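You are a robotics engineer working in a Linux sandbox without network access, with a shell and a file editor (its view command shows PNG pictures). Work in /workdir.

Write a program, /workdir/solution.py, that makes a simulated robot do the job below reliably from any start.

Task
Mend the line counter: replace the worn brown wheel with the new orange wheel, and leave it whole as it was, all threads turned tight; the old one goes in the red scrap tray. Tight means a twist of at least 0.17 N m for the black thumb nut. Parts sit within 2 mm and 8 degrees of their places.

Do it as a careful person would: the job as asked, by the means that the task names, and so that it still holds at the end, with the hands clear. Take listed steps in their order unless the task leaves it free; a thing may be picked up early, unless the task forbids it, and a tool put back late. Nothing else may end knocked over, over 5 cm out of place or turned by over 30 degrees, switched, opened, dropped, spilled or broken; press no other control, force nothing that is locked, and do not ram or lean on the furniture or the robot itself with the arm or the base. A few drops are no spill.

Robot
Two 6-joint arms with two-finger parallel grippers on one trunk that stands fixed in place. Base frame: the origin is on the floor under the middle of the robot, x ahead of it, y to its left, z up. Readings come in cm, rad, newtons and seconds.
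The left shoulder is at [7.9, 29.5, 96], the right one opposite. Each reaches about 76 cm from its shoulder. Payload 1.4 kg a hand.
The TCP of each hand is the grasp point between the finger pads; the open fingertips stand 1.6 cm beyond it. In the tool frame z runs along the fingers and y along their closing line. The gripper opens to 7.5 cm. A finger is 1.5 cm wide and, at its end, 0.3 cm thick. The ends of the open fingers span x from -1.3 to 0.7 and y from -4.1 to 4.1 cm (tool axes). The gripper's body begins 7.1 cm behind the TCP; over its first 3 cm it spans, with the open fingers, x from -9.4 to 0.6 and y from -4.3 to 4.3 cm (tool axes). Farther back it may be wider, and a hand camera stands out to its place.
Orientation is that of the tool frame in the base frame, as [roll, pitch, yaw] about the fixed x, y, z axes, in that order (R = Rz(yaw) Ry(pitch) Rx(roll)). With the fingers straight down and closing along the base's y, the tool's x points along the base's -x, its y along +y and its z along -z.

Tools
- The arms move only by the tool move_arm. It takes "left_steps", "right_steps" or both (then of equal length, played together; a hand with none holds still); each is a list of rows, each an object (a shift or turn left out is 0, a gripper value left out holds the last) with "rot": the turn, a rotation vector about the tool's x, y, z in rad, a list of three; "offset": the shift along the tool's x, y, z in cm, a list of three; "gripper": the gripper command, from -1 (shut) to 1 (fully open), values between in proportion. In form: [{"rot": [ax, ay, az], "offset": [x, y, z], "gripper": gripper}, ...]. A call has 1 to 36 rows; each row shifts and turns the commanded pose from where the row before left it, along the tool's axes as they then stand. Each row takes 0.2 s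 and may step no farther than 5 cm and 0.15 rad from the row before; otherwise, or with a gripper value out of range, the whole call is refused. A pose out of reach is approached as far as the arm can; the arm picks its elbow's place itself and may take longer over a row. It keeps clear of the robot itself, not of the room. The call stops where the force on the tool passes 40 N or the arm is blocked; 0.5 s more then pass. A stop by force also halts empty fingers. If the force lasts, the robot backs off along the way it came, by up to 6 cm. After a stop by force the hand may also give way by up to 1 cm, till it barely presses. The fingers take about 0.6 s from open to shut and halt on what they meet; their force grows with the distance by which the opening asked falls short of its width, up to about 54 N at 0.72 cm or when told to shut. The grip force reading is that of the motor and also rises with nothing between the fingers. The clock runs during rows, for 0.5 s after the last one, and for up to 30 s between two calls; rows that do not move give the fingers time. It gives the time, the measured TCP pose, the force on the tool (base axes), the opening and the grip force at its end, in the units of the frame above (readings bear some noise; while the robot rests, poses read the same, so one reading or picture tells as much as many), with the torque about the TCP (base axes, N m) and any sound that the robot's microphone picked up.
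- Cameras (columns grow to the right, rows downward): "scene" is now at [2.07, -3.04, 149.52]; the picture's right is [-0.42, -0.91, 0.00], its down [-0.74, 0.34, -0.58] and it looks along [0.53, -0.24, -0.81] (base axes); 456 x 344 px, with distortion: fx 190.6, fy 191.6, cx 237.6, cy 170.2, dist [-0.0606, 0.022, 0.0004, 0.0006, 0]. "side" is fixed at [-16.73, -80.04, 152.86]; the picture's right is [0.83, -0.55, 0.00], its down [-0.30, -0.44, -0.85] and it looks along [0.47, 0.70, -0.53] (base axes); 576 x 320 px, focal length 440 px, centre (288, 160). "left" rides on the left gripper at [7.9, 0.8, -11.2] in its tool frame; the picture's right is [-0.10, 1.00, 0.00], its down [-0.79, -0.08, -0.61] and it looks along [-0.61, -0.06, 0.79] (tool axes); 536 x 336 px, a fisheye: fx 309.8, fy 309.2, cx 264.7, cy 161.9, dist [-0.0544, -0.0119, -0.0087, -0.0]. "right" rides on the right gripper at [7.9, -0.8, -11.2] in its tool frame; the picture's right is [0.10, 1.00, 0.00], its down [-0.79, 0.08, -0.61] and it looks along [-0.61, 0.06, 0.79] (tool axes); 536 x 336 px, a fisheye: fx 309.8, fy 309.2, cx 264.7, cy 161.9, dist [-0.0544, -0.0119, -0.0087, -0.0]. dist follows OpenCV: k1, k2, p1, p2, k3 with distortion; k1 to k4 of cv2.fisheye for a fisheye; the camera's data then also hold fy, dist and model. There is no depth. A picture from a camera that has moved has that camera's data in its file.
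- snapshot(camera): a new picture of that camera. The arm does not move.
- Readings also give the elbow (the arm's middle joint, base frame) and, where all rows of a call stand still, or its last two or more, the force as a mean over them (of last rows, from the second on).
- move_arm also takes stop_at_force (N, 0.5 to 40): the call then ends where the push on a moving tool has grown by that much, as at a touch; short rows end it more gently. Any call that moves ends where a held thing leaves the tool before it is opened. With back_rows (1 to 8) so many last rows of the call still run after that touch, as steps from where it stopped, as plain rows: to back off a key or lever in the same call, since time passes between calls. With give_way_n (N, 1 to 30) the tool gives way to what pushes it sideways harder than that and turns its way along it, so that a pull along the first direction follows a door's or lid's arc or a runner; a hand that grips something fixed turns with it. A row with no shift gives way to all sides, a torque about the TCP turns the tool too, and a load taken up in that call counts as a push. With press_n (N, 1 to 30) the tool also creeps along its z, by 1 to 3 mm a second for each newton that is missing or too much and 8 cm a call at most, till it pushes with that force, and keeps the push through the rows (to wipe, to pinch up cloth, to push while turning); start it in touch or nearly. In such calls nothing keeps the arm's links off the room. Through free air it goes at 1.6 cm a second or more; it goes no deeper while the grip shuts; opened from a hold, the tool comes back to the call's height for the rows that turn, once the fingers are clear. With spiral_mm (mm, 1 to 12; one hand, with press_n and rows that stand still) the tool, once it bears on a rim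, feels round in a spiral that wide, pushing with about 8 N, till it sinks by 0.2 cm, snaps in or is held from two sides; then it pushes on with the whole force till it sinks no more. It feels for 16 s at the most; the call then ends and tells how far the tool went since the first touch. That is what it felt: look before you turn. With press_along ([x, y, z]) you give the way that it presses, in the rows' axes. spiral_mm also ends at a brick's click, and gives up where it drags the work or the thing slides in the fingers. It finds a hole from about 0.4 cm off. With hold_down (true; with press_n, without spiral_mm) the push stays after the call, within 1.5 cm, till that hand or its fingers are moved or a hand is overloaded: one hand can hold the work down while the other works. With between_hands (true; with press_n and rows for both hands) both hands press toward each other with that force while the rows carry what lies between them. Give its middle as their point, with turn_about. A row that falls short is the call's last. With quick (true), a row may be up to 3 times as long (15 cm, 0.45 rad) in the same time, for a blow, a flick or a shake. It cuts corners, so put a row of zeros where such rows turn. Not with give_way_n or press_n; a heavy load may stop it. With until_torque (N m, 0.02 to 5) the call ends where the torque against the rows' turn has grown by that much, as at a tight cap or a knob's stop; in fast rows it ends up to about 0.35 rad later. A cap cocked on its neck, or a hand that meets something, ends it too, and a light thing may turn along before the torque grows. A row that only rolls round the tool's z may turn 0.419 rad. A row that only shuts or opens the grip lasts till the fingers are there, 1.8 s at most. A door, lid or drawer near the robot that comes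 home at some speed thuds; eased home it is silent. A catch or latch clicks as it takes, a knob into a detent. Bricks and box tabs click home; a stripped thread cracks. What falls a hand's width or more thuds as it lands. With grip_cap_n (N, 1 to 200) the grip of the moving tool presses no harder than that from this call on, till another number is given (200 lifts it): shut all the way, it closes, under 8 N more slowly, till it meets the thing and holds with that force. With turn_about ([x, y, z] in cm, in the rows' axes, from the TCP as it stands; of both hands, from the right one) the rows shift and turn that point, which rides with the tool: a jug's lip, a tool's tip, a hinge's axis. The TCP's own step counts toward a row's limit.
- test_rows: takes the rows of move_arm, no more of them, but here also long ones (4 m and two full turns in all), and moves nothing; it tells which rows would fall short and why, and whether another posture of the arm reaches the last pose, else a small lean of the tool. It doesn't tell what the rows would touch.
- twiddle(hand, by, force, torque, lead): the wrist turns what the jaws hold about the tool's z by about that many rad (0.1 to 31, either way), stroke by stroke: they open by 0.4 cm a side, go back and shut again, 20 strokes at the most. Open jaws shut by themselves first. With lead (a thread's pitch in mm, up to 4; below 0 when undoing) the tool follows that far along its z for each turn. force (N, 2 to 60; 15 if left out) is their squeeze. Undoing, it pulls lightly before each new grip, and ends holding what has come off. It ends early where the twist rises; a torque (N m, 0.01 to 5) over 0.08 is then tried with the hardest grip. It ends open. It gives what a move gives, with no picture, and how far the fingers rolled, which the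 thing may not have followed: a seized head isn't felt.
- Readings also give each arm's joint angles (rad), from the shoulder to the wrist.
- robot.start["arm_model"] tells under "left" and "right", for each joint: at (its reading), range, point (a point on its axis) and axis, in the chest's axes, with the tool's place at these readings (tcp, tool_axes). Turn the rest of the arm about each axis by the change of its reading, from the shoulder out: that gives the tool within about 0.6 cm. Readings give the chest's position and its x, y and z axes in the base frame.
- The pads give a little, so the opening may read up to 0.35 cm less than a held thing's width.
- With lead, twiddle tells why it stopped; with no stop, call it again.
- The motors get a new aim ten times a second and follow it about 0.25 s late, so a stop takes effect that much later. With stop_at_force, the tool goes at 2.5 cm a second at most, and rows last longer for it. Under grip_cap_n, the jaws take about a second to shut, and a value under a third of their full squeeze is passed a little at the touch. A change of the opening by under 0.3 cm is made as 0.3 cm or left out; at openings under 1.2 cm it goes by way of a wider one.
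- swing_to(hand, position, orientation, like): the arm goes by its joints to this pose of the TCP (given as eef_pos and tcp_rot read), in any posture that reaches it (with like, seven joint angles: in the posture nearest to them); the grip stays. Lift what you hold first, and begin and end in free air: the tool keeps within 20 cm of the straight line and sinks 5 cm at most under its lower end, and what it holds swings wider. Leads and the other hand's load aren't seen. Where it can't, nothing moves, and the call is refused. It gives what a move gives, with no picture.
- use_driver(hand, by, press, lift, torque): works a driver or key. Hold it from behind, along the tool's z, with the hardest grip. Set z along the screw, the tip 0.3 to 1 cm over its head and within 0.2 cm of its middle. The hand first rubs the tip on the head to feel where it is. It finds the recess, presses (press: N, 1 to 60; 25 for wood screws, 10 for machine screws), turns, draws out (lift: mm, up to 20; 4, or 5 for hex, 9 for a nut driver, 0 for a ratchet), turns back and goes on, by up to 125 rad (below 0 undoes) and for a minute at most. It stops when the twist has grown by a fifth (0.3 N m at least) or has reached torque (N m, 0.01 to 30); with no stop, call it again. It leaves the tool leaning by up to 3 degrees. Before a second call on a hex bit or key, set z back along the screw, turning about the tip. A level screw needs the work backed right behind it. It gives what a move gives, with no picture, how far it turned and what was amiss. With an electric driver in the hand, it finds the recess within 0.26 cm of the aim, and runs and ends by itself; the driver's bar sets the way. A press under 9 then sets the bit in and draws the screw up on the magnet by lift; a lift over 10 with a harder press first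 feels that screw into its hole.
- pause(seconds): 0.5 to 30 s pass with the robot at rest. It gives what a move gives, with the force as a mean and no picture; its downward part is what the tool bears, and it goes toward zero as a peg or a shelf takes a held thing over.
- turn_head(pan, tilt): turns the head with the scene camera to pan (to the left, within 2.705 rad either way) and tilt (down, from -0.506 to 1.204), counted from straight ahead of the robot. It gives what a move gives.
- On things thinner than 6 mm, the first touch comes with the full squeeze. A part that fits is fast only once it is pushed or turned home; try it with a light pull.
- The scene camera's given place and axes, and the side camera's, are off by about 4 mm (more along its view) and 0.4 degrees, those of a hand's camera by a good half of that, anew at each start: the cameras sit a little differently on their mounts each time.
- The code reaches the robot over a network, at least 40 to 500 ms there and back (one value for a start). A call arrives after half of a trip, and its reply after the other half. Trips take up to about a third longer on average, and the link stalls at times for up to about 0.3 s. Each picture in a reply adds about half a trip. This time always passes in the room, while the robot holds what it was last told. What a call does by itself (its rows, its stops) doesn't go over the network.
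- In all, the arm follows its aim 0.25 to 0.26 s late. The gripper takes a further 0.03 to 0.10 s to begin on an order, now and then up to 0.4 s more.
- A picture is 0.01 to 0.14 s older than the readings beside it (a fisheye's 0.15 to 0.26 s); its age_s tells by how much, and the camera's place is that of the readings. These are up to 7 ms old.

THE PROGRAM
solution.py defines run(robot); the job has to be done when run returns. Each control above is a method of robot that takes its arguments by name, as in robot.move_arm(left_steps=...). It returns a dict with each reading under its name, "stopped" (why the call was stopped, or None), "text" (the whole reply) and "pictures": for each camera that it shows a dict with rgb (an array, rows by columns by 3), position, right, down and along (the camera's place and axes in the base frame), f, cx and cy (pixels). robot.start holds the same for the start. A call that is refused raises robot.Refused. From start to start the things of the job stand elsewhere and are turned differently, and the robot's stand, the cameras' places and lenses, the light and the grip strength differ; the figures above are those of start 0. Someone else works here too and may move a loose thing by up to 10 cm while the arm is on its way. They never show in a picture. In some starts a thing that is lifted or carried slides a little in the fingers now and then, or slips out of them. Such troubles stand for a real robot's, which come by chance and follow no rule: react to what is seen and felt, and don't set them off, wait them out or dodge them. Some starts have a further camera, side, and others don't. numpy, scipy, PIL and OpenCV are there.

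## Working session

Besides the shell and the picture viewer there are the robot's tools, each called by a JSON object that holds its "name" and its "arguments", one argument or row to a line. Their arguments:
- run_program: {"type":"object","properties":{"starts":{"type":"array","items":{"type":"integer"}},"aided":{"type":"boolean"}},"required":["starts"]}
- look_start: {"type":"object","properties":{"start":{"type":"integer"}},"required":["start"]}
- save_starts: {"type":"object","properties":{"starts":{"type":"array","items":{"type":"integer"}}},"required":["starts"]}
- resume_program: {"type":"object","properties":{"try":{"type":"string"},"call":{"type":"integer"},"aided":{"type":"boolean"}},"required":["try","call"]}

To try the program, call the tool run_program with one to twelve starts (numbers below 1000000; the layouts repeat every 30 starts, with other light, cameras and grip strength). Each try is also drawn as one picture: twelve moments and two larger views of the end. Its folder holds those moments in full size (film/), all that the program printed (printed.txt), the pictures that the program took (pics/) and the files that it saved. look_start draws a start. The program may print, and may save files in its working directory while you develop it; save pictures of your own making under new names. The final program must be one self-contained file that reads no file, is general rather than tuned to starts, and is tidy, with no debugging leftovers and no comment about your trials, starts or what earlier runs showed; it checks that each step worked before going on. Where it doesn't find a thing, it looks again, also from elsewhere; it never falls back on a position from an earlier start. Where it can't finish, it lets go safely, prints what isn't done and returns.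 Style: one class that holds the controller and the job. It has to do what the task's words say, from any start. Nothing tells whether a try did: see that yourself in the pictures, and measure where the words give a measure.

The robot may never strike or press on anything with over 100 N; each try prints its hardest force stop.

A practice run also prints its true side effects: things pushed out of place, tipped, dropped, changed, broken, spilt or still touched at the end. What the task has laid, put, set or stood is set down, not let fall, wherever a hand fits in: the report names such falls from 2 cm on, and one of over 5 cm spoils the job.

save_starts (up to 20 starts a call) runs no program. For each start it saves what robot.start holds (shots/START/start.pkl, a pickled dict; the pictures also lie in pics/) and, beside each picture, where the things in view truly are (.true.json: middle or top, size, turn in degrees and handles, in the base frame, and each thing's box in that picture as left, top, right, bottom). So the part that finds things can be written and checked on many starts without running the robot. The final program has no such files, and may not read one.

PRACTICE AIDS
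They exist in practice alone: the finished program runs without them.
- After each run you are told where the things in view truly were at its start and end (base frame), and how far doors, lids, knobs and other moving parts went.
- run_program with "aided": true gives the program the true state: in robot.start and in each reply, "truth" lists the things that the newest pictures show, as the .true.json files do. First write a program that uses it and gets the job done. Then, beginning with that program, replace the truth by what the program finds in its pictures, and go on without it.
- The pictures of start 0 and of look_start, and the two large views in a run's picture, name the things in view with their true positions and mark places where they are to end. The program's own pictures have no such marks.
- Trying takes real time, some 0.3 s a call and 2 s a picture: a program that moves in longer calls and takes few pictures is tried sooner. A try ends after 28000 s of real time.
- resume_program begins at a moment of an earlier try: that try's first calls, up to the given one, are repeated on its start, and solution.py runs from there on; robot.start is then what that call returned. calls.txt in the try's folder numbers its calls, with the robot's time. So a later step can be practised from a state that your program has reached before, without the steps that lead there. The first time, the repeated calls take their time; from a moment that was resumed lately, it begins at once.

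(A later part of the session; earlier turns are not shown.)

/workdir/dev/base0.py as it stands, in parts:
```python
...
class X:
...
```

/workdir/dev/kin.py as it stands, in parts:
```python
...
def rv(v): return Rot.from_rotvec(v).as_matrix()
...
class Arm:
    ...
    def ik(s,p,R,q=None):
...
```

{"name": "run_program", "arguments": {
  "starts": [10],
  "aided": true
}}

```text
start 10: the program ran to its end; ended at 125 s after 119 calls; force stops 0; side effects: counter wheel is still touched; picture: runs/004_start10/film.png
truly, at the start (base frame, cm): new orange wheel middle [32.0, 9.4, 74.8], turned -103.0 degrees; brass counter gear middle [46.5, 9.5, 78.9], turned -90.0 degrees; dial bridge middle [46.5, 9.5, 81.0], turned -90.0 degrees; black thumb nut middle [46.5, 15.3, 81.3], turned -90.0 degrees; black thumb nut middle [46.5, 3.7, 81.3], turned -90.0 degrees; worn brown wheel middle [46.5, 9.5, 76.6], turned -90.0 degrees; scrap tray top [37.3, -4.2, 74.4], turned -68.0 degrees; red scrap tray middle [37.3, -4.2, 75.5], turned -68.0 degrees; leaflet middle [71.8, 11.3, 87.3], turned -93.0 degrees
truly, at the end (base frame, cm): new orange wheel middle [31.8, 9.7, 82.8], turned -101.0 degrees; white spacer middle [46.5, 9.5, 77.9], turned -90.0 degrees; brass counter gear middle [46.5, 9.5, 78.9], turned -90.0 degrees; dial bridge middle [46.5, 9.5, 81.0], turned -90.0 degrees; black thumb nut middle [46.5, 15.3, 81.3], turned -90.0 degrees; black thumb nut middle [46.5, 3.7, 81.3], turned -90.0 degrees; worn brown wheel middle [46.5, 9.5, 76.6], turned -90.0 degrees; scrap tray top [37.3, -4.2, 74.4], turned -68.0 degrees; red scrap tray middle [37.3, -4.2, 75.5], turned -68.0 degrees; leaflet middle [71.8, 11.3, 87.3], turned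 -93.0 degrees; green t-shirt middle [54.9, -48.5, 74.2], its own corners (two of the hem, then the upper outer ends) [[28.9, -66.8, 74.2], [28.9, -30.3, 74.3], [67.6, -21.1, 74.3], [67.6, -76.0, 74.3]], the middle of its top edge [77.3, -48.5, 74.2], 100% lying open
-0.21 -0.19 -0.2  -0.21 -0.19 -0.19 -0.17 -0.2  -0.23 -0.23 -0.34 -0.33
  -0.3  -0.35]
 [ 0.7   0.72  0.72  0.71  0.72  0.72  0.69  0.56  0.57  0.57  0.41  0.41
   0.26  0.24]]
[0, 0, 0.05]
[[-0.16 -0.16 -0.17 -0.17 -0.15 -0.15 -0.14 -0.14 -0.14 -0.16 -0.15 -0.15
  -0.26 -0.24]
 [-0.34 -0.34 -0.33 -0.33 -0.34 -0.34 -0.35 -0.33 -0.33 -0.32 -0.3  -0.3
  -0.34 -0.38]
 [ 0.24  0.24  0.25  0.25  0.3   0.3   0.34  0.35  0.35  0.36  0.46  0.46
   0.47  0.46]]
[0, 0, -0.05]
[[-0.24 -0.24 -0.24 -0.25 -0.24 -0.26 -0.21 -0.22 -0.25 -0.24 -0.24 -0.2
  -0.2  -0.2 ]
 [-0.38 -0.38 -0.38 -0.38 -0.38 -0.35 -0.4  -0.39 -0.39 -0.41 -0.41 -0.39
  -0.39 -0.39]
 [ 0.46  0.46  0.46  0.46  0.46  0.45  0.47  0.48  0.43  0.42  0.42  0.41
   0.41  0.41]]
go left [46.5  9.5 86. ] err [0.11 0.11 0.44] [ 0.9  -0.91  0.33] F [-10.5, 5.1, -1.1] t 86.2 None []
go left [46.5  9.5 86. ] err [ 0.06  0.07 -0.6 ] [-0.46  1.49 -0.2 ] F [5.2, -2.3, 0.7] t 87.9 None []
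go left [41.5  9.5 86. ] err [-0.01  0.05 -0.1 ] [ 0.09  0.12 -0.06] F [4.4, -2.1, 0.1] t 89.6 None []
go left [41.5  9.5 80. ] err [ 0.22 -0.26  0.96] [-0.57 -1.2  -0.24] F [2.2, -1.1, 1.4] t 90.9 None []
go left [41.   9.5 78. ] err [-0.35  0.24 -1.03] [0.74 1.31 0.07] F [3.5, -1.9, -1.7] t 92.6 None []
go left [40.65  9.74 84.97] err [-0.28  0.26 -0.4 ] [-0.   -0.11 -0.  ] F [1.4, -0.4, -3.2] t 94.5 None []
go left [46.5  9.5 86. ] err [ 0.11 -0.25  0.97] [-0.18 -1.38  0.47] F [-7.6, 3.1, -0.7] t 96.8 None []
go left [46.5  9.5 86. ] err [0.18 0.09 0.19] [-0.26  0.26  0.37] F [2.0, -0.8, 0.6] t 99.4 None []
go left [46.5  9.5 86. ] err [ 0.03 -0.08 -0.02] [-0.54 -0.01 -1.11] F [-2.4, 1.0, -0.8] t 104.7 None []
go left [46.5  9.5 86. ] err [-0.12  0.   -0.1 ] [ 0.93 -0.49 -0.38] F [-0.9, 0.0, 0.2] t 106.7 None []
go left [46.5 15.3 85. ] err [-0.17 -0.08 -0.62] [0.4  1.5  1.15] F [6.3, -3.2, -1.2] t 110.3 None []
go left [46.5  3.7 85. ] err [-0.02  0.23  0.7 ] [-1.11 -0.91 -0.5 ] F [-5.6, 4.5, -1.4] t 112.5 None []
go left [49.5  9.5 90. ] err [-0.96 -1.95 -1.18] [ 0.39 -9.18  0.2 ] F [-7.2, 2.8, -0.7] t 114.5 None []
go left [32.   9.4 90. ] err [ 0.22  0.19 -0.47] [ 0.61  1.09 -0.21] F [4.9, -2.3, 1.1] t 117.0 None []
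go left [32.   9.4 77. ] err [ 0.25 -0.32  0.66] [-0.89 -0.86  0.08] F [-0.5, 0.0, 1.3] t 118.9 None []
go left [32.   9.4 77. ] err [-0.49  0.11 -0.77] [ 0.2   1.72 -0.25] F [1.9, -2.2, -0.3] t 120.6 None []
go left [32.   9.4 84. ] err [-0.13  0.    0.41] [-0.09 -1.83  0.26] F [-5.2, 3.0, -0.6] t 122.6 None []
```

```bash
cd /workdir; d=$(ls -d runs/* | tail -1); cat $d/printed.txt; ls $d/pics | grep png
```

```text
go right [ 25 -28  98] err [0.03 0.1  0.07] [-0.49  0.11  0.09] F [0.3, 0.1, 0.9] t 2.7 None []
go left [43.5  9.5 92. ] err [-0.37  0.27  0.27] [-0.09  0.78 -0.22] F [-1.8, 1.9, -0.6] t 5.2 None []
[0, 0.05, 0]
[[-0.08 -0.06 -0.11 -0.14 -0.16 -0.17 -0.25 -0.25 -0.25 -0.28 -0.28 -0.22
  -0.22 -0.21]
 [ 0.02 -0.02 -0.02 -0.03  0.    0.01  0.01  0.01  0.01  0.06  0.06  0.14
   0.14  0.17]
 [ 0.02  0.04  0.04  0.04  0.05  0.05  0.05  0.05  0.05  0.06  0.06  0.27
   0.27  0.28]]
[0, -0.05, 0]
[[-0.21 -0.21 -0.2  -0.2  -0.18 -0.19 -0.15 -0.15 -0.13 -0.13 -0.11 -0.11
  -0.1  -0.15]
 [ 0.16  0.16  0.14  0.14  0.09  0.11  0.04  0.04  0.02  0.01 -0.02 -0.02
  -0.04 -0.12]
 [ 0.29  0.28  0.29  0.29  0.28  0.28  0.28  0.28  0.29  0.27  0.29  0.29
   0.29  0.2 ]]
[0.05, 0, 0]
[[-0.15 -0.13 -0.13 -0.13 -0.1  -0.1  -0.06 -0.    0.1   0.21  0.32  0.32
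   0.41  0.41]
 [-0.12 -0.17 -0.17 -0.17 -0.26 -0.26 -0.26 -0.26 -0.24 -0.19 -0.13 -0.13
  -0.2  -0.2 ]
 [ 0.2   0.2   0.2   0.19  0.19  0.19  0.27  0.3   0.41  0.53  0.63  0.64
   0.7   0.7 ]]
[-0.05, 0, 0]
[[ 0.41  0.4   0.4   0.41  0.4   0.4   0.36  0.17  0.18  0.18 -0.04 -0.04
  -0.18 -0.16]
 [-0.21 -0.19 -0.2  -0.21 -0.19 -0.19 -0.17 -0.2  -0.23 -0.23 -0.34 -0.33
  -0.3  -0.35]
 [ 0.7   0.72  0.72  0.71  0.72  0.72  0.69  0.56  0.57  0.57  0.41  0.41
   0.26  0.24]]
[0, 0, 0.05]
[[-0.16 -0.16 -0.17 -0.17 -0.15 -0.15 -0.14 -0.14 -0.14 -0.16 -0.15 -0.15
  -0.26 -0.24]
 [-0.34 -0.34 -0.33 -0.33 -0.34 -0.34 -0.35 -0.33 -0.33 -0.32 -0.3  -0.3
  -0.34 -0.38]
 [ 0.24  0.24  0.25  0.25  0.3   0.3   0.34  0.35  0.35  0.36  0.46  0.46
   0.47  0.46]]
[0, 0, -0.05]
[[-0.24 -0.24 -0.24 -0.25 -0.24 -0.26 -0.21 -0.22 -0.25 -0.24 -0.24 -0.2
  -0.2  -0.2 ]
 [-0.38 -0.38 -0.38 -0.38 -0.38 -0.35 -0.4  -0.39 -0.39 -0.41 -0.41 -0.39
  -0.39 -0.39]
 [ 0.46  0.46  0.46  0.46  0.46  0.45  0.47  0.48  0.43  0.42  0.42  0.41
   0.41  0.41]]
go left [46.5  9.5 86. ] err [0.11 0.11 0.44] [ 0.9  -0.91  0.33] F [-10.5, 5.1, -1.1] t 86.2 None []
go left [46.5  9.5 86. ] err [ 0.06  0.07 -0.6 ] [-0.46  1.49 -0.2 ] F [5.2, -2.3, 0.7] t 87.9 None []
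go left [41.5  9.5 86. ] err [-0.01  0.05 -0.1 ] [ 0.09  0.12 -0.06] F [4.4, -2.1, 0.1] t 89.6 None []
go left [41.5  9.5 80. ] err [ 0.22 -0.26  0.96] [-0.57 -1.2  -0.24] F [2.2, -1.1, 1.4] t 90.9 None []
go left [41.   9.5 78. ] err [-0.35  0.24 -1.03] [0.74 1.31 0.07] F [3.5, -1.9, -1.7] t 92.6 None []
go left [40.65  9.74 84.97] err [-0.28  0.26 -0.4 ] [-0.   -0.11 -0.  ] F [1.4, -0.4, -3.2] t 94.5 None []
go left [46.5  9.5 86. ] err [ 0.11 -0.25  0.97] [-0.18 -1.38  0.47] F [-7.6, 3.1, -0.7] t 96.8 None []
go left [46.5  9.5 86. ] err [0.18 0.09 0.19] [-0.26  0.26  0.37] F [2.0, -0.8, 0.6] t 99.4 None []
go left [46.5  9.5 86. ] err [ 0.03 -0.08 -0.02] [-0.54 -0.01 -1.11] F [-2.4, 1.0, -0.8] t 104.7 None []
go left [46.5  9.5 86. ] err [-0.12  0.   -0.1 ] [ 0.93 -0.49 -0.38] F [-0.9, 0.0, 0.2] t 106.7 None []
go left [46.5 15.3 85. ] err [-0.17 -0.08 -0.62] [0.4  1.5  1.15] F [6.3, -3.2, -1.2] t 110.3 None []
go left [46.5  3.7 85. ] err [-0.02  0.23  0.7 ] [-1.11 -0.91 -0.5 ] F [-5.6, 4.5, -1.4] t 112.5 None []
go left [49.5  9.5 90. ] err [-0.96 -1.95 -1.18] [ 0.39 -9.18  0.2 ] F [-7.2, 2.8, -0.7] t 114.5 None []
go left [32.   9.4 90. ] err [ 0.22  0.19 -0.47] [ 0.61  1.09 -0.21] F [4.9, -2.3, 1.1] t 117.0 None []
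go left [32.   9.4 77. ] err [ 0.25 -0.32  0.66] [-0.89 -0.86  0.08] F [-0.5, 0.0, 1.3] t 118.9 None []
go left [32.   9.4 77. ] err [-0.49  0.11 -0.77] [ 0.2   1.72 -0.25] F [1.9, -2.2, -0.3] t 120.6 None []
go left [32.   9.4 84. ] err [-0.13  0.    0.41] [-0.09 -1.83  0.26] F [-5.2, 3.0, -0.6] t 122.6 None []
000_left.png
000_right.png
000_scene.png
000_side.png
004_left.png
104_left.png
106_left.png
110_left.png
112_left.png
116_left.png
118_left.png
121_left.png
123_left.png
126_left.png
128_left.png
130_left.png
134_left.png
136_left.png
140_left.png
```

```bash
cd /workdir; cat > dev/sheet.py <<'E'
import cv2,numpy as np,sys,glob
def sheet(ims,name,cols=3,sc=1,crop=None,labels=None):
    out=[]
    for i,im in enumerate(ims):
        lab=labels[i] if labels else (im.split('/')[-1] if isinstance(im,str) else '')
        if isinstance(im,str): im=cv2.imread(im)
        if crop: im=im[crop[1]:crop[3],crop[0]:crop[2]]
        if sc!=1: im=cv2.resize(im,None,fx=sc,fy=sc,interpolation=cv2.INTER_CUBIC)
        im=np.ascontiguousarray(im); cv2.putText(im,str(lab),(3,13),0,0.45,(0,255,255),1)
        out.append(im)
    H=max(o.shape[0] for o in out);W=max(o.shape[1] for o in out)
    out=[cv2.copyMakeBorder(o,0,H-o.shape[0],0,W-o.shape[1],0) for o in out]
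    while len(out)%cols: out.append(out[0]*0)
    cv2.imwrite(name,np.vstack([np.hstack(out[i:i+cols]) for i in range(0,len(out),cols)]))
E
python3 - <<'E'
import sys; sys.path.insert(0,'dev')
from sheet import *
f=sorted(glob.glob('runs/004_start10/pics/*_left.png'))[1:]
sheet(f,'/tmp/a.png',3)
E
```

```text
(no output)
```

View /tmp/a.png

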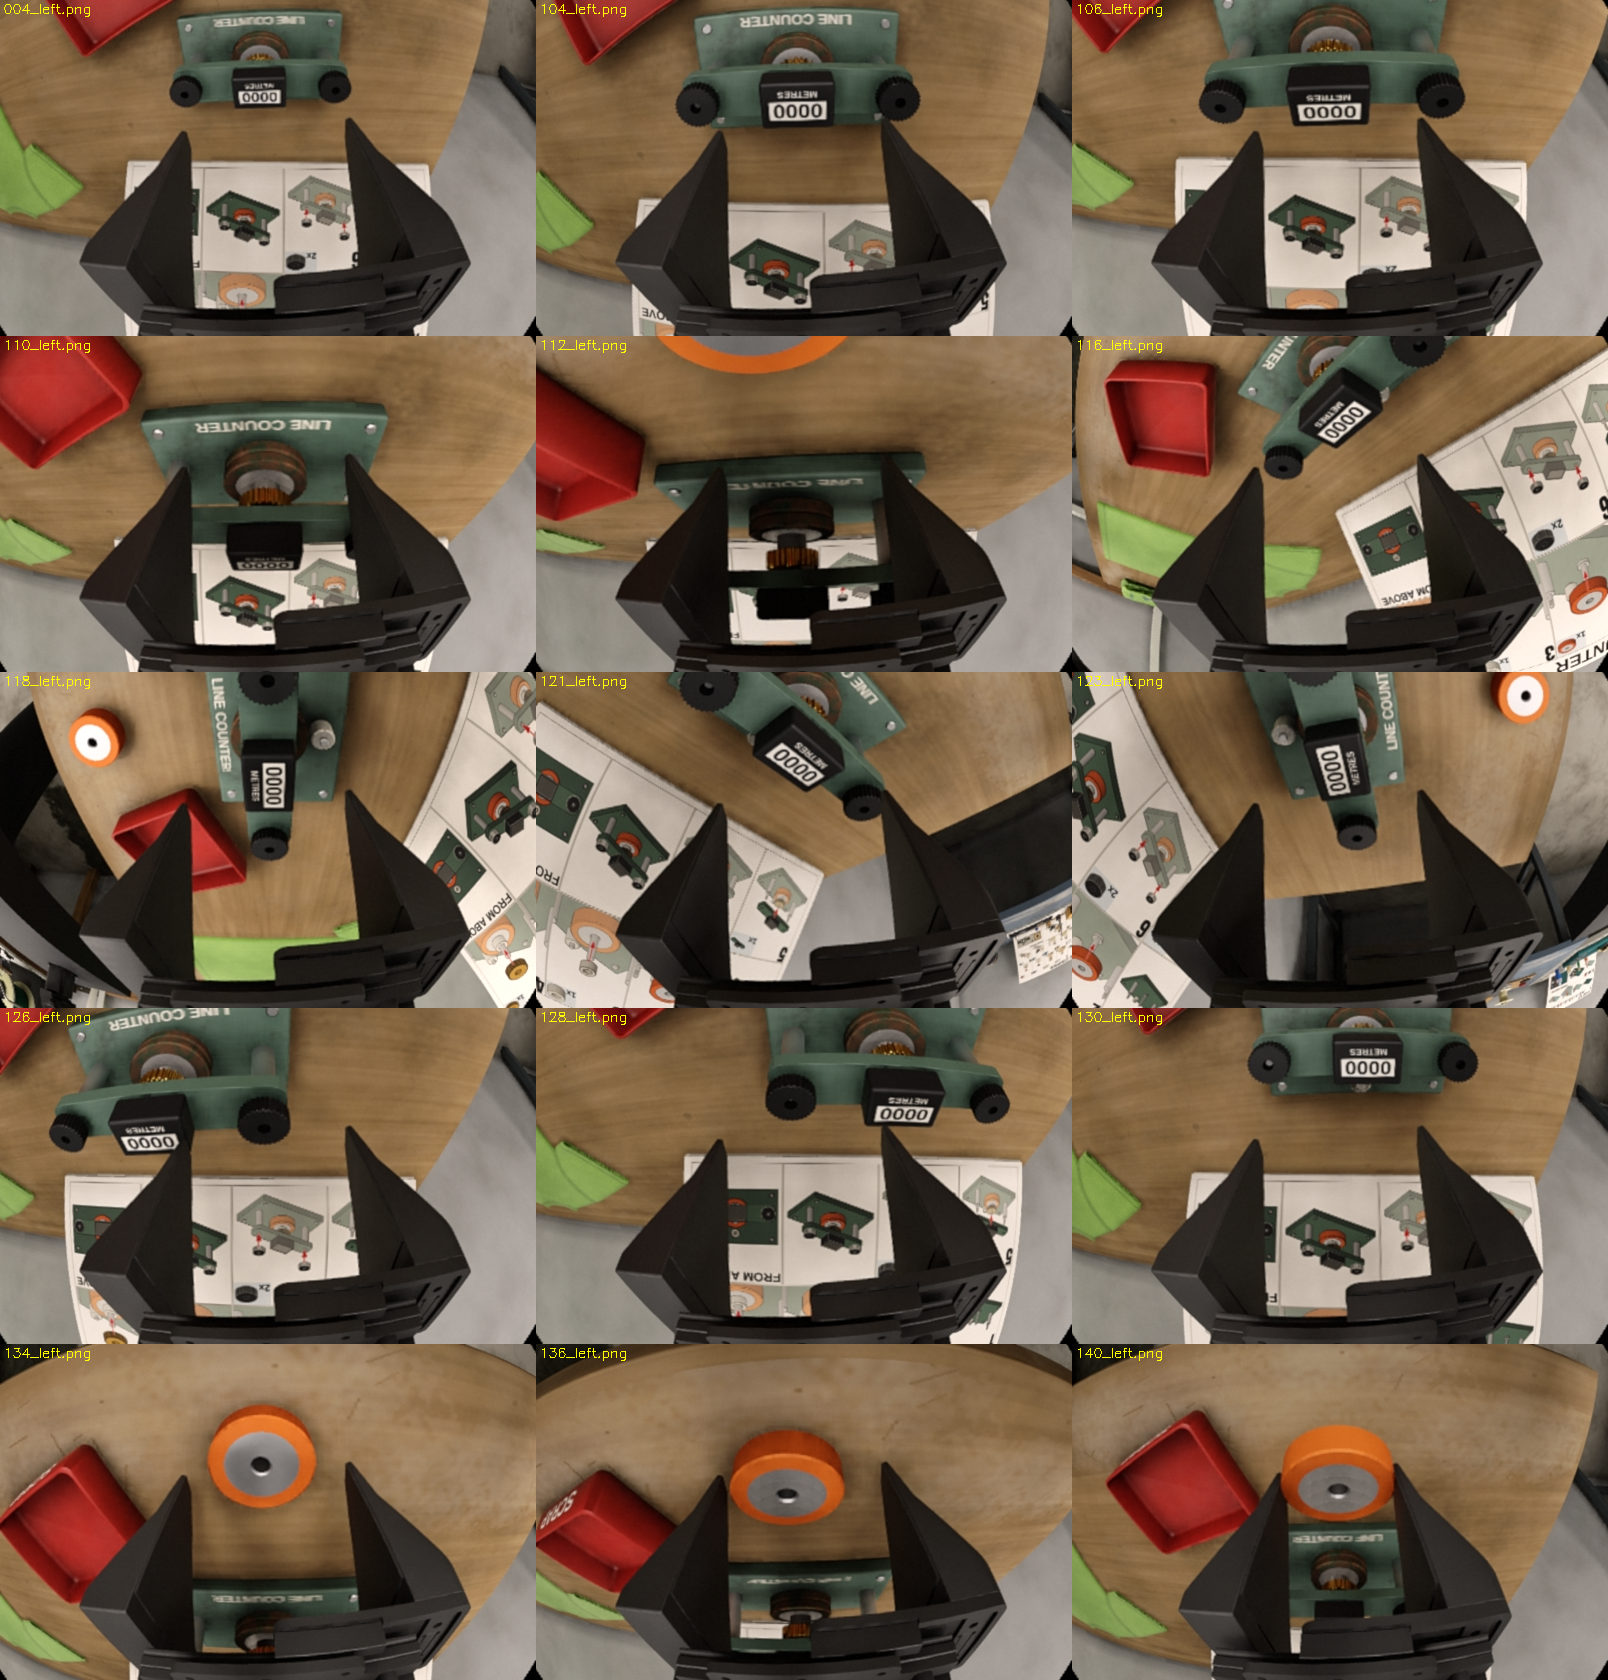

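```bash
cd /workdir; python3 - <<'E'
import sys; sys.path.insert(0,'dev')
from sheet import *
P='runs/004_start10/pics/'
a=cv2.imread(P+'110_left.png')[50:250,125:405]
b=cv2.imread(P+'112_left.png')[100:300,115:395]
c=cv2.imread(P+'118_left.png')[0:200,130:410]
d=cv2.imread(P+'104_left.png')[0:200,125:405]
ims=[np.clip(255*(x[::-1,::-1]/255.)**0.7,0,255).astype(np.uint8) for x in (a,b,c,d)]
sheet(ims,'/tmp/a.png',2,3)
E
```

```text
(no output)
```

View /tmp/a.png

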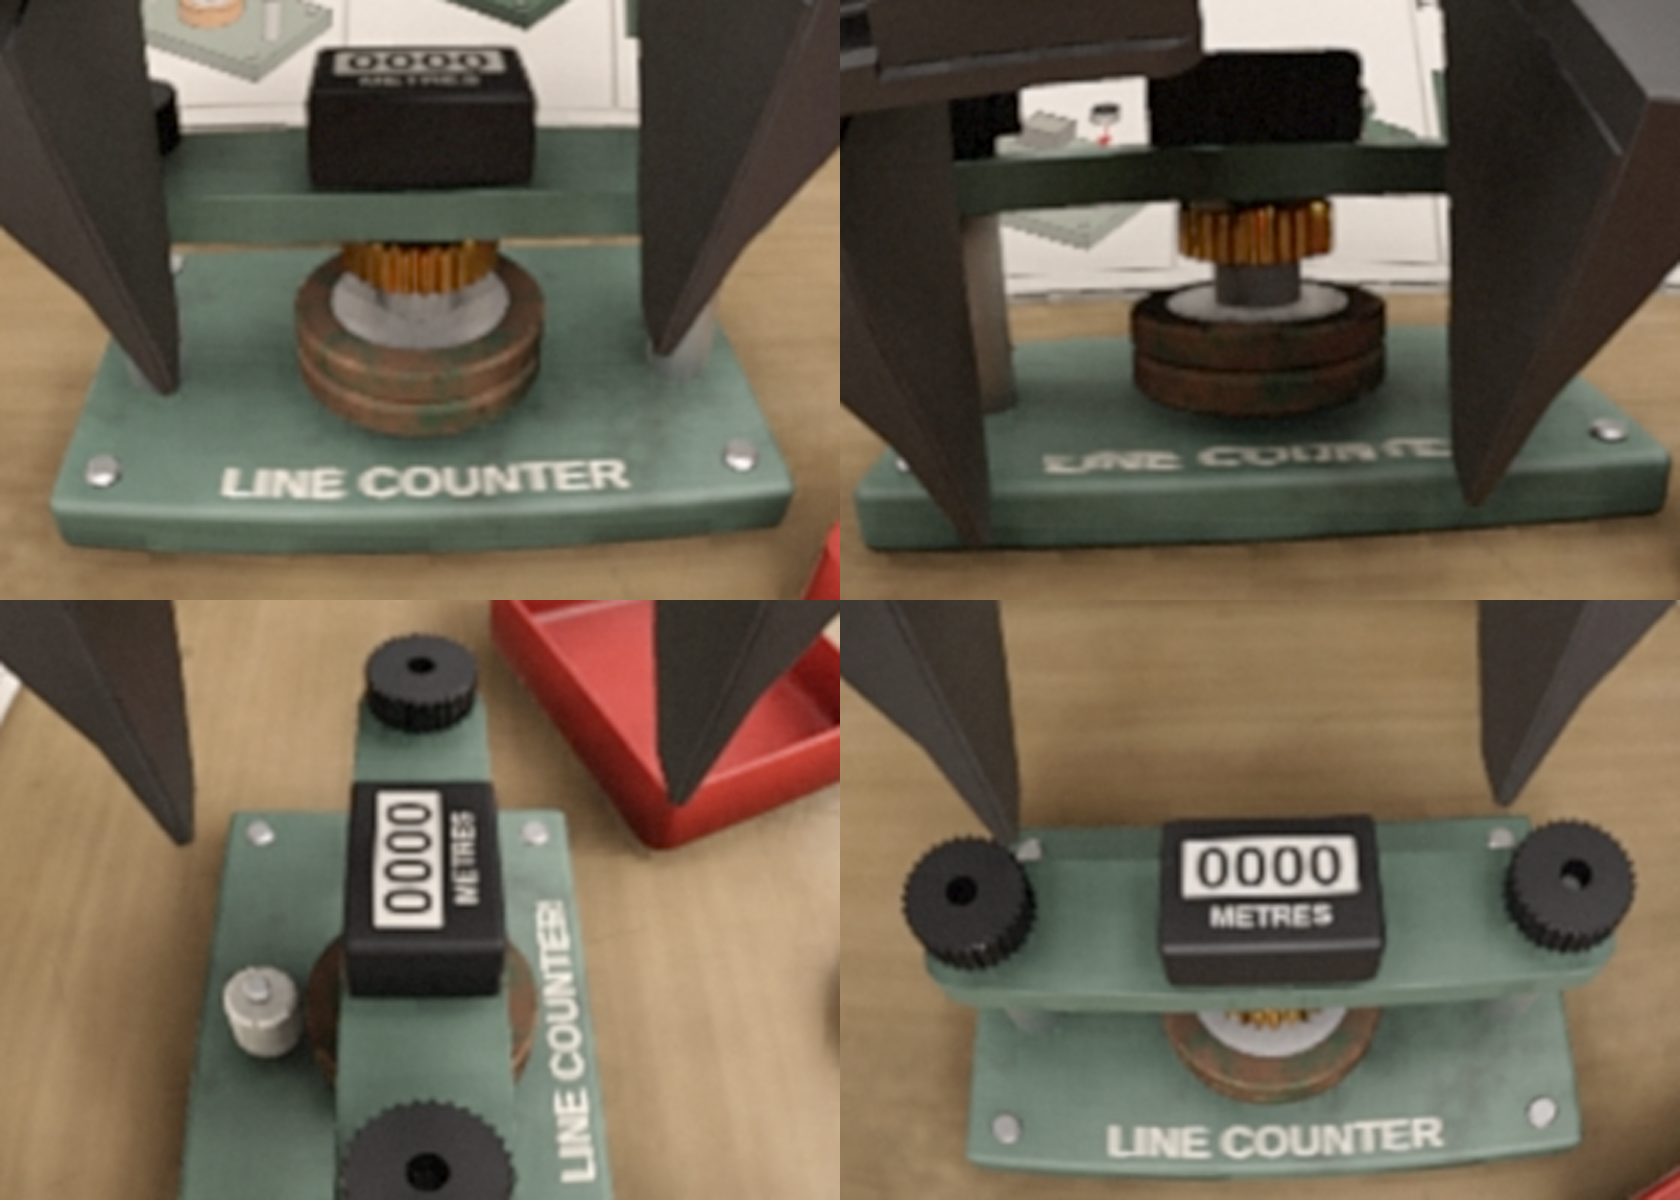

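```bash
cd /workdir; cat > dev/cam.py <<'E'
import numpy as np, json, cv2
from scipy.spatial.transform import Rotation as Rot
class Cam:
    def __init__(s,d):
        if isinstance(d,str):
            s.im=cv2.imread(d); d=json.load(open(d[:-4]+'.json'))
        else: s.im=np.ascontiguousarray(d['rgb'][:,:,::-1])
        s.d=d; s.p=np.array(d['position'],float); s.R=Rot.from_matrix(np.array([d['right'],d['down'],d['along']]).T).as_matrix()
        s.f=np.array([d['f'],d.get('fy',d['f'])]); s.c=np.array([d['cx'],d['cy']]); s.k=np.array(d.get('dist',[0]*5))
    def pc(s,X):
        r=np.hypot(X[...,0],X[...,1])+1e-9; t=np.arctan2(r,X[...,2]); t2=t*t
        td=t*(1+t2*(s.k[0]+t2*(s.k[1]+t2*(s.k[2]+t2*s.k[3]))))
        return X[...,:2]*(td/r)[...,None]*s.f+s.c
    def proj(s,X,p=None,R=None):
        return s.pc((np.asarray(X,float)-(s.p if p is None else p))@(s.R if R is None else R))
    def ray(s,uv):
        m=(np.asarray(uv,float)-s.c)/s.f; td=np.linalg.norm(m,axis=-1)+1e-9; t=td.copy()
        for i in range(8):
            t2=t*t; t=td/(1+t2*(s.k[0]+t2*(s.k[1]+t2*(s.k[2]+t2*s.k[3]))))
        return np.concatenate([m*(np.sin(t)/td)[...,None],np.cos(t)[...,None]],-1)
E
python3 - <<'E'
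import sys; sys.path.insert(0,'dev')
from cam import *
from scipy.optimize import least_squares
P='runs/004_start10/pics/'
def cv(X,Y,x0,y0,u1,v1): return [u1-(X-x0+.5)/3-.5, v1-(Y-y0+.5)/3-.5]
names=['sx','sy','sz','bx','by','bz','lx0','lx1','ly','rx','rz']
def pts(g):
    sx,sy,sz,bx,by,bz,lx0,lx1,ly,rx,rz=g
    return dict(sfl=[-sx,sy,sz],sfr=[-sx,-sy,sz],sbl=[sx,sy,sz],sbr=[sx,-sy,sz],nl=[0,5.8,8],nr=[0,-5.8,8],
      lbl=[lx1,ly,8.4],lbr=[lx1,-ly,8.4],lfr=[lx0,-ly,8.4],lfl=[lx0,ly,8.4],cfl=[-bx,by,bz],cfr=[-bx,-by,bz],cbr=[bx,-by,bz],dfl=[-bx,by,0],dfr=[-bx,-by,0],rol=[rx,0,rz],wf=[-2.6,0,1.8])
obs={'104':((840,600,405,200),dict(sfl=(1006,1128),sfr=(1542,1111),sbl=(1029,849),sbr=(1500,839),nl=(962,890),nr=(1576,872),lbl=(1181,840),lbr=(1355,836),lfr=(1357,893),lfl=(1182,898),cfl=(970,1160),cfr=(1580,1135),cbr=(1526,818))),
'110':((0,0,405,250),dict(sfl=(102,470),sfr=(740,455),sbl=(176,262),cfl=(54,505),cfr=(792,487),dfl=(58,543),dfr=(790,520),lbl=(340,51),lbr=(503,49),lfr=(506,72),lfl=(335,75),wf=(420,437))),
'118':((0,600,410,200),dict(sbr=(259,832),sfr=(535,833),nr=(421,665),nl=(428,1171),rol=(258,987),cbr=(232,813),cfr=(565,812),lbr=(377,791),lfr=(441,791),lfl=(442,927),lbl=(374,928))),
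'112':((840,0,395,300),dict(sfr=(1609,430),cfl=(858,490),cfr=(1666,455),dfl=(864,548),dfr=(1664,508),wf=(1262,416)))}
C={k:Cam(P+k+'_left.png') for k in obs}
o=np.array([46.5,9.5,74])
def res(x):
    r=[];Q=pts(x[:11])
    for i,(k,(a,d)) in enumerate(obs.items()):
        c=C[k];v=x[11+6*i:17+6*i]
        for n,uv in d.items(): r+=list(c.proj(Q[n],c.p-o+v[:3],Rot.from_rotvec(v[3:]).as_matrix()@c.R)-cv(*uv,*a))
    return np.r_[r,0.1*(x[10]-4)]
x=least_squares(res,np.r_[4,6.5,1.3,5,7.5,1.2,-.3,1,1.5,3.5,4,np.zeros(24)])
print(dict(zip(names,np.round(x.x[:11],2))));print(np.round(x.x[11:].reshape(-1,6)*[1,1,1,57.3,57.3,57.3],2));print(np.round(x.fun,1))
E
```

```text
{'sx': np.float64(3.84), 'sy': np.float64(6.47), 'sz': np.float64(1.56), 'bx': np.float64(4.59), 'by': np.float64(7.59), 'bz': np.float64(1.16), 'lx0': np.float64(-0.36), 'lx1': np.float64(0.79), 'ly': np.float64(1.58), 'rx': np.float64(3.21), 'rz': np.float64(3.77)}
[[ 1.36 -0.35  0.37 -0.29  4.98  3.69]
 [-0.33 -0.18  0.06 -1.34  1.32  3.97]
 [-0.02  0.49 -0.86 -0.54  4.57  3.38]
 [-1.37 -0.29 -2.23 -1.77 -6.8   3.87]]
[-0.3 -1.   0.9 -0.4  1.7 -0.8 -0.7  0.9 -1.1  0.3  1.7  0.8 -0.5 -0.4
  0.2  0.1 -0.7 -0.  -0.  -0.3  0.6  0.7  0.4 -0.5 -2.1  0.5 -0.8 -0.1
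 -0.8 -0.5  1.3 -1.1  1.1 -0.8 -1.3 -1.3 -2.5 -0.4  2.8 -2.6  0.5 -0.2
  1.2 -0.3  0.   0.6 -0.1  1.  -1.4  5.1 -0.8  0.8 -1.1 -1.   2.5 -0.1
 -0.5 -1.1 -0.   0.  -2.8  1.3  2.5 -1.5  0.4  0.9  1.   0.4 -1.1 -0.3
 -0.1  0.4  1.6  1.   0.6  0.1 -1.   0.4 -0.5 -0.2  0.  -1.4 -0.8  0.
 -0. ]
```

```bash
cd /workdir; cat > /tmp/ba.py <<'E'
import sys; sys.path.insert(0,'dev')
from cam import *
from scipy.optimize import least_squares
P='runs/004_start10/pics/'
def cv(X,Y,x0,y0,u1,v1): return [u1-(X-x0+.5)/3-.5, v1-(Y-y0+.5)/3-.5]
names=['sx','sy','sz','bx','by','bz','lx0','lx1','ly','rx','rz','x0']
def pts(g):
    sx,sy,sz,bx,by,bz,lx0,lx1,ly,rx,rz,x0=g
    return dict(sfl=[x0-sx,sy,sz],sfr=[x0-sx,-sy,sz],sbl=[x0+sx,sy,sz],sbr=[x0+sx,-sy,sz],nl=[0,5.8,8],nr=[0,-5.8,8],
      lbl=[lx1,ly,8.4],lbr=[lx1,-ly,8.4],lfr=[lx0,-ly,8.4],lfl=[lx0,ly,8.4],cfl=[x0-bx,by,bz],cfr=[x0-bx,-by,bz],cbr=[x0+bx,-by,bz],dfl=[x0-bx,by,0],dfr=[x0-bx,-by,0],rol=[rx,0,rz],wf=[-2.6,0,1.8])
obs={'104':((840,600,405,200),dict(sfl=(1006,1128),sfr=(1542,1111),sbl=(1029,849),sbr=(1500,839),nl=(962,890),nr=(1576,872),lbl=(1181,840),lbr=(1355,836),lfr=(1357,893),lfl=(1182,898),cfl=(970,1160),cfr=(1580,1135),cbr=(1526,818))),
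'110':((0,0,405,250),dict(sfl=(102,470),sfr=(740,455),sbl=(176,262),cfl=(54,505),cfr=(792,487),dfl=(58,543),dfr=(790,520),lbl=(340,51),lbr=(503,49),lfr=(506,72),lfl=(335,75),wf=(420,437))),
'118':((0,600,410,200),dict(sbr=(259,832),sfr=(535,833),nr=(421,665),nl=(428,1171),rol=(258,987),cbr=(232,813),cfr=(565,812),lbr=(377,791),lfr=(441,791),lfl=(442,927),lbl=(374,928))),
'112':((840,0,395,300),dict(sfr=(1609,430),cfl=(858,490),cfr=(1666,455),dfl=(864,548),dfr=(1664,508),wf=(1262,416)))}
C={k:Cam(P+k+'_left.png') for k in obs}
o=np.array([46.5,9.5,74])
def res(x):
    r=[];Q=pts(x[:12])
    for i,(k,(a,d)) in enumerate(obs.items()):
        c=C[k];v=x[12+6*i:18+6*i]
        for n,uv in d.items(): r+=list(c.proj(Q[n],c.p-o+v[:3],Rot.from_rotvec(v[3:]).as_matrix()@c.R)-cv(*uv,*a))
    return np.r_[r,0.1*(x[10]-4)]
x=least_squares(res,np.r_[4,6.5,1.3,5,7.5,1.2,-.3,1,1.5,3.5,4,0,np.zeros(24)])
print(dict(zip(names,np.round(x.x[:12],2).tolist())));print(np.round(x.x[12:].reshape(-1,6)*[1,1,1,57.3,57.3,57.3],2));print(np.round(x.fun,1))
E
python3 /tmp/ba.py
```

```text
{'sx': 3.95, 'sy': 6.48, 'sz': 1.36, 'bx': 4.78, 'by': 7.5, 'bz': 1.06, 'lx0': -0.33, 'lx1': 0.85, 'ly': 1.56, 'rx': 3.67, 'rz': 3.72, 'x0': 0.8}
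[[ 0.16 -0.45 -0.35 -0.22  0.09  3.91]
 [ 0.16 -0.18 -0.4  -1.35  0.4   3.9 ]
 [-1.05  0.43 -0.45  0.28  0.57  4.55]
 [-0.47 -0.63 -1.93 -1.26 -5.24  4.77]]
[ 0.3  0.  -0.1  0.2 -0.3 -0.7  0.3  0.6 -0.4 -0.4  0.7 -0.2 -0.8 -0.2
  0.6  0.1 -0.5  0.3 -0.1  0.1  0.9  0.5 -0.5 -1.1 -0.1  0.8 -0.3  0.3
 -0.9  0.   1.  -0.6  1.  -0.3 -1.1 -0.5 -2.1  0.8  2.6 -1.1  0.9 -0.2
  0.8 -0.3 -0.6  0.6  0.4  0.9 -1.6  0.3  0.7 -0.5 -0.6  0.4 -0.4  0.1
  0.5 -0.2 -0.   0.  -0.9 -0.2  1.3  0.2 -0.3 -0.1  0.1  0.1 -0.7 -0.
  0.4  0.2  1.1 -0.1  0.6 -0.7 -0.9  0.2 -0.5  0.9  0.  -0.  -0.3 -0.2
 -0. ]
```

```bash
cd /workdir; cat > /tmp/j.py <<'E'
import sys; sys.path.insert(0,'dev')
from kin import *
import matplotlib
E
cat > /tmp/j.py <<'E'
import sys; sys.path.insert(0,'dev')
from kin import *
np.set_printoptions(precision=1,suppress=True,linewidth=200)
st,log=pickle.load(open('runs/004_start10/log.pkl','rb'))
a=Arm(st,'left')
p=np.array(st['left_eef_pos']);R=Rot.from_euler('xyz',st['left_tcp_rot']).as_matrix()
q=a.q0;qc0=q;qm0=q
for i,(n,k,r) in enumerate(log):
    if n=='move_arm' and 'left_steps' in k:
        for row in k['left_steps']:
            p=p+R@np.array(row.get('offset',[0,0,0])); R=R@rv(row.get('rot',[0,0,0]))
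        qc,_=a.ik(p,R,q); q=qc
        pm=np.array(r['left_eef_pos']);Rm=Rot.from_euler('xyz',r['left_tcp_rot']).as_matrix()
        qm,_=a.ik(pm,Rm,q)
        if i<5 or i>85 or i%4==0: print(i,'dqc',np.round((qc-qc0)*1e3).astype(int),'q-qc',np.round((qm-qc)*1e3).astype(int),'dp mm',(pm-p)*10,r['left_contact_force'],[k for k in r if 'reach' in k])
        qc0=qc
E
python3 /tmp/j.py
```

```text
1 dqc [ 257  483 -424 -209   91  252] q-qc [-5 -9  4 16 -9 -7] dp mm [-3.8  2.8  2.7] [-1.8, 1.9, -0.6] []
3 dqc [-1 -1  1  0  0 -1] q-qc [ -5  -7   2  14 -10  -8] dp mm [-3.   2.5  2.6] [-1.3, 0.7, -1.1] []
4 dqc [-1 -1  2 -1  0 -1] q-qc [ -3  -6   0  15 -10  -6] dp mm [-3.1  1.6  2.4] [-4.2, 2.8, -1.2] []
8 dqc [-1 -1  2 -1  0 -1] q-qc [ -1  -2  -7  14 -10  -2] dp mm [-2.  -0.1  2.5] [-0.5, 0.5, 0.4] []
12 dqc [-1 -1  2 -1  0 -1] q-qc [  1   2 -13  14  -7   2] dp mm [-0.9 -1.6  2.6] [1.8, -1.1, 1.4] []
16 dqc [-1 -1  2 -1  0 -1] q-qc [ 4  5 -8  8 -6  3] dp mm [-1.3 -2.5  0.3] [2.4, -1.6, 1.9] []
20 dqc [ 1  1 -2  1  0  1] q-qc [ 0  3 -5  8 -7 -1] dp mm [-1.4 -0.8  0.2] [-0.3, -0.5, -0.6] []
24 dqc [ 1  1 -2  1  0  1] q-qc [-1 -1  2  5 -8 -4] dp mm [-1.9  0.2  0.2] [-1.8, 0.7, -0.5] []
28 dqc [ 1  1 -2  1  0  1] q-qc [-3 -6  9  2 -8 -8] dp mm [-2.2  1.6  0. ] [-2.7, 1.6, -1.2] []
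32 dqc [ 1 -2  4 -2  0  1] q-qc [-4 -5  3  3 -9 -7] dp mm [-1.2  1.1  1.2] [-2.2, 1.7, -1.3] []
36 dqc [ 1 -2  3 -1  0  1] q-qc [ -4   3 -11   9 -10  -7] dp mm [0.5 0.2 1.5] [1.2, -0.3, -0.1] []
40 dqc [ 1 -2  3 -1  0  1] q-qc [ -5   8  -5   5 -10  -9] dp mm [-0.1  0.9 -2. ] [4.2, -2.4, 0.6] []
44 dqc [ 1 -2  3 -1  0  1] q-qc [ -5  18 -14  13 -10  -9] dp mm [ 0.1  0.8 -3.7] [5.1, -2.1, 0.7] []
48 dqc [-1  2 -3  1  0 -1] q-qc [ -3  11  -1   7 -10  -7] dp mm [-1.9  0.7 -4.1] [1.0, 0.4, 0.2] []
52 dqc [-1  2 -3  1  0 -1] q-qc [ -3   3   6   0 -10  -6] dp mm [-1.6  0.8 -2.6] [-0.4, 0.6, -1.1] []
56 dqc [-1  2 -4  2  0 -1] q-qc [ 0 -3 10 -5 -9 -4] dp mm [-1.7 -0.5 -1. ] [-3.6, 1.8, -2.8] []
60 dqc [ 0  0  1 -2  0  0] q-qc [  0 -10  10  -3  -9  -2] dp mm [-2.  -0.6  1.6] [-3.7, 1.9, -1.1] []
64 dqc [ 0  0  1 -2  0  0] q-qc [ 0 -9  4  5 -9 -1] dp mm [-2.3 -0.6  3. ] [-3.1, 2.4, -1.6] []
68 dqc [ 0  0  1 -2  0  0] q-qc [  0 -11   0  10  -9  -2] dp mm [-2.5 -0.4  4.4] [-0.4, 0.3, 0.7] []
72 dqc [ 0  0  1 -2  0  0] q-qc [  1 -11  -3  10  -7  -1] dp mm [-1.8 -1.   5.5] [-1.0, 0.4, 0.6] []
76 dqc [ 0  0 -1  2  0  0] q-qc [ 0 -7 -2  6 -9 -1] dp mm [-1.5 -1.   3.5] [-2.4, 2.2, -0.4] []
80 dqc [ 0  0 -1  2  0  0] q-qc [ 1 -6  5 -1 -8 -1] dp mm [-1.3 -1.1  1.4] [-3.5, 1.1, -0.4] []
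84 dqc [ 0  0 -1  2  0  0] q-qc [ 0 -6  9 -6 -8 -1] dp mm [-1.3 -1.1 -0. ] [-3.0, 1.7, -0.5] []
86 dqc [ 0  0 -1  2  0  0] q-qc [  0  -5  12 -10  -9  -2] dp mm [-1.1 -1.1 -1. ] [-2.5, 0.9, -0.5] []
87 dqc [ -58  364 -391  183  -73  -49] q-qc [  5 -16  14  -8  12   8] dp mm [-0.1 -0.6  3.3] [-10.5, 5.1, -1.1] []
89 dqc [  51 -359  646 -592  137   25] q-qc [ -3  14 -13   9  -7  -2] dp mm [ 0.6  0.1 -2.7] [5.2, -2.3, 0.7] []
91 dqc [  69 -181  265  -93   41   64] q-qc [ -5  14 -10   7  -8  -5] dp mm [ 0.5  0.7 -3.1] [4.4, -2.1, 0.1] []
92 dqc [   0  105   99 -206    0    1] q-qc [ -1 -13  -7   8  -6  -5] dp mm [ 1.9 -1.9  6.5] [2.2, -1.1, 1.4] []
94 dqc [  68  -44  308 -458  158    9] q-qc [-2 12 -7  9 -9 -3] dp mm [-1.3  0.3 -3.9] [3.5, -1.9, -1.7] []
96 dqc [   1 -206  -95  301    1    1] q-qc [ -4  10  17 -16  -9  -6] dp mm [-2.9  2.6 -7.9] [1.4, -0.4, -3.2] []
97 dqc [-159  301 -583  453 -478 -919] q-qc [  4 -15  21 -16   7   6] dp mm [-1.6 -0.2  1. ] [-7.6, 3.1, -0.7] []
99 dqc [  35  180 -284  365  -25 -686] q-qc [ -2 -10   7  -5   0   8] dp mm [0.3 0.7 2.9] [2.0, -0.8, 0.6] []
101 dqc [  11  -48   92  -37  501 2429] q-qc [ -4 -14  14 -16 -10 -13] dp mm [ 0.6 -0.2  2.7] [-2.4, 1.0, -0.8] []
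103 dqc [ -62   38  -69  156 -165  498] q-qc [  4 -16  22 -19   9 -12] dp mm [-0.6 -0.2  1.6] [-0.9, 0.0, 0.2] []
105 dqc [  -84  -225   430  -579   -59 -1496] q-qc [ 5 16 -8  8  7  7] dp mm [-1.2 -1.  -4.4] [6.3, -3.2, -1.2] []
107 dqc [ 232  183 -334  156   71  203] q-qc [ -3 -17  24 -17  -8  -6] dp mm [-0.9  1.3  1.5] [-5.6, 4.5, -1.4] []
109 dqc [-194  361 -772  785 -217 -155] q-qc [  61   41 -109  -60   66   57] dp mm [-10.4 -18.  -10.7] [-7.2, 2.8, -0.7] ['left hand out of reach, approached as far as the arm can']
111 dqc [ 103 -580  844 -184  -49   93] q-qc [  87  -98  280 -305   75   87] dp mm [-12.3 -15.6 -42.4] [4.9, -2.3, 1.1] []
112 dqc [  32   69  404 -498   -4   38] q-qc [  64   11  119 -272   77   64] dp mm [  8.3 -17.7 -37.4] [-0.5, 0.0, 1.3] []
114 dqc [  92 -235  338 -373  198   84] q-qc [  73   97  105 -299   88   49] dp mm [  4.4 -16.7 -45.6] [1.9, -2.2, -0.3] []
116 dqc [-104  148 -510  626 -178  -93] q-qc [  84  -64  231 -309   78   83] dp mm [ -6.9 -16.4 -40.2] [-5.2, 3.0, -0.6] []
```

```bash
cd /workdir
python3 - <<'E'
import sys; sys.path.insert(0,'dev')
from sheet import *
P='runs/004_start10/pics/'
a=cv2.imread(P+'106_left.png')
def grid(im,x0,y0,x1,y1,sc):
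    im=np.clip(255*(im[y0:y1,x0:x1]/255.)**0.6,0,255).astype(np.uint8)
    im=cv2.resize(im,None,fx=sc,fy=sc,interpolation=cv2.INTER_CUBIC)
    for x in range((x0+19)//20*20,x1,20):
        X=int((x-x0+.5)*sc);cv2.line(im,(X,0),(X,8),(0,0,255)); cv2.putText(im,str(x),(X-12,20),0,.4,(0,0,255))
    for y in range((y0+19)//20*20,y1,20):
        Y=int((y-y0+.5)*sc);cv2.line(im,(0,Y),(8,Y),(0,0,255)); cv2.putText(im,str(y),(10,Y+4),0,.4,(0,0,255))
    return im
cv2.imwrite('/tmp/a.png',np.vstack([grid(cv2.imread(P+'136_left.png'),60,80,490,336,3),grid(cv2.imread(P+'140_left.png'),60,70,490,336,3)]))
E
```

```text
(no output)
```

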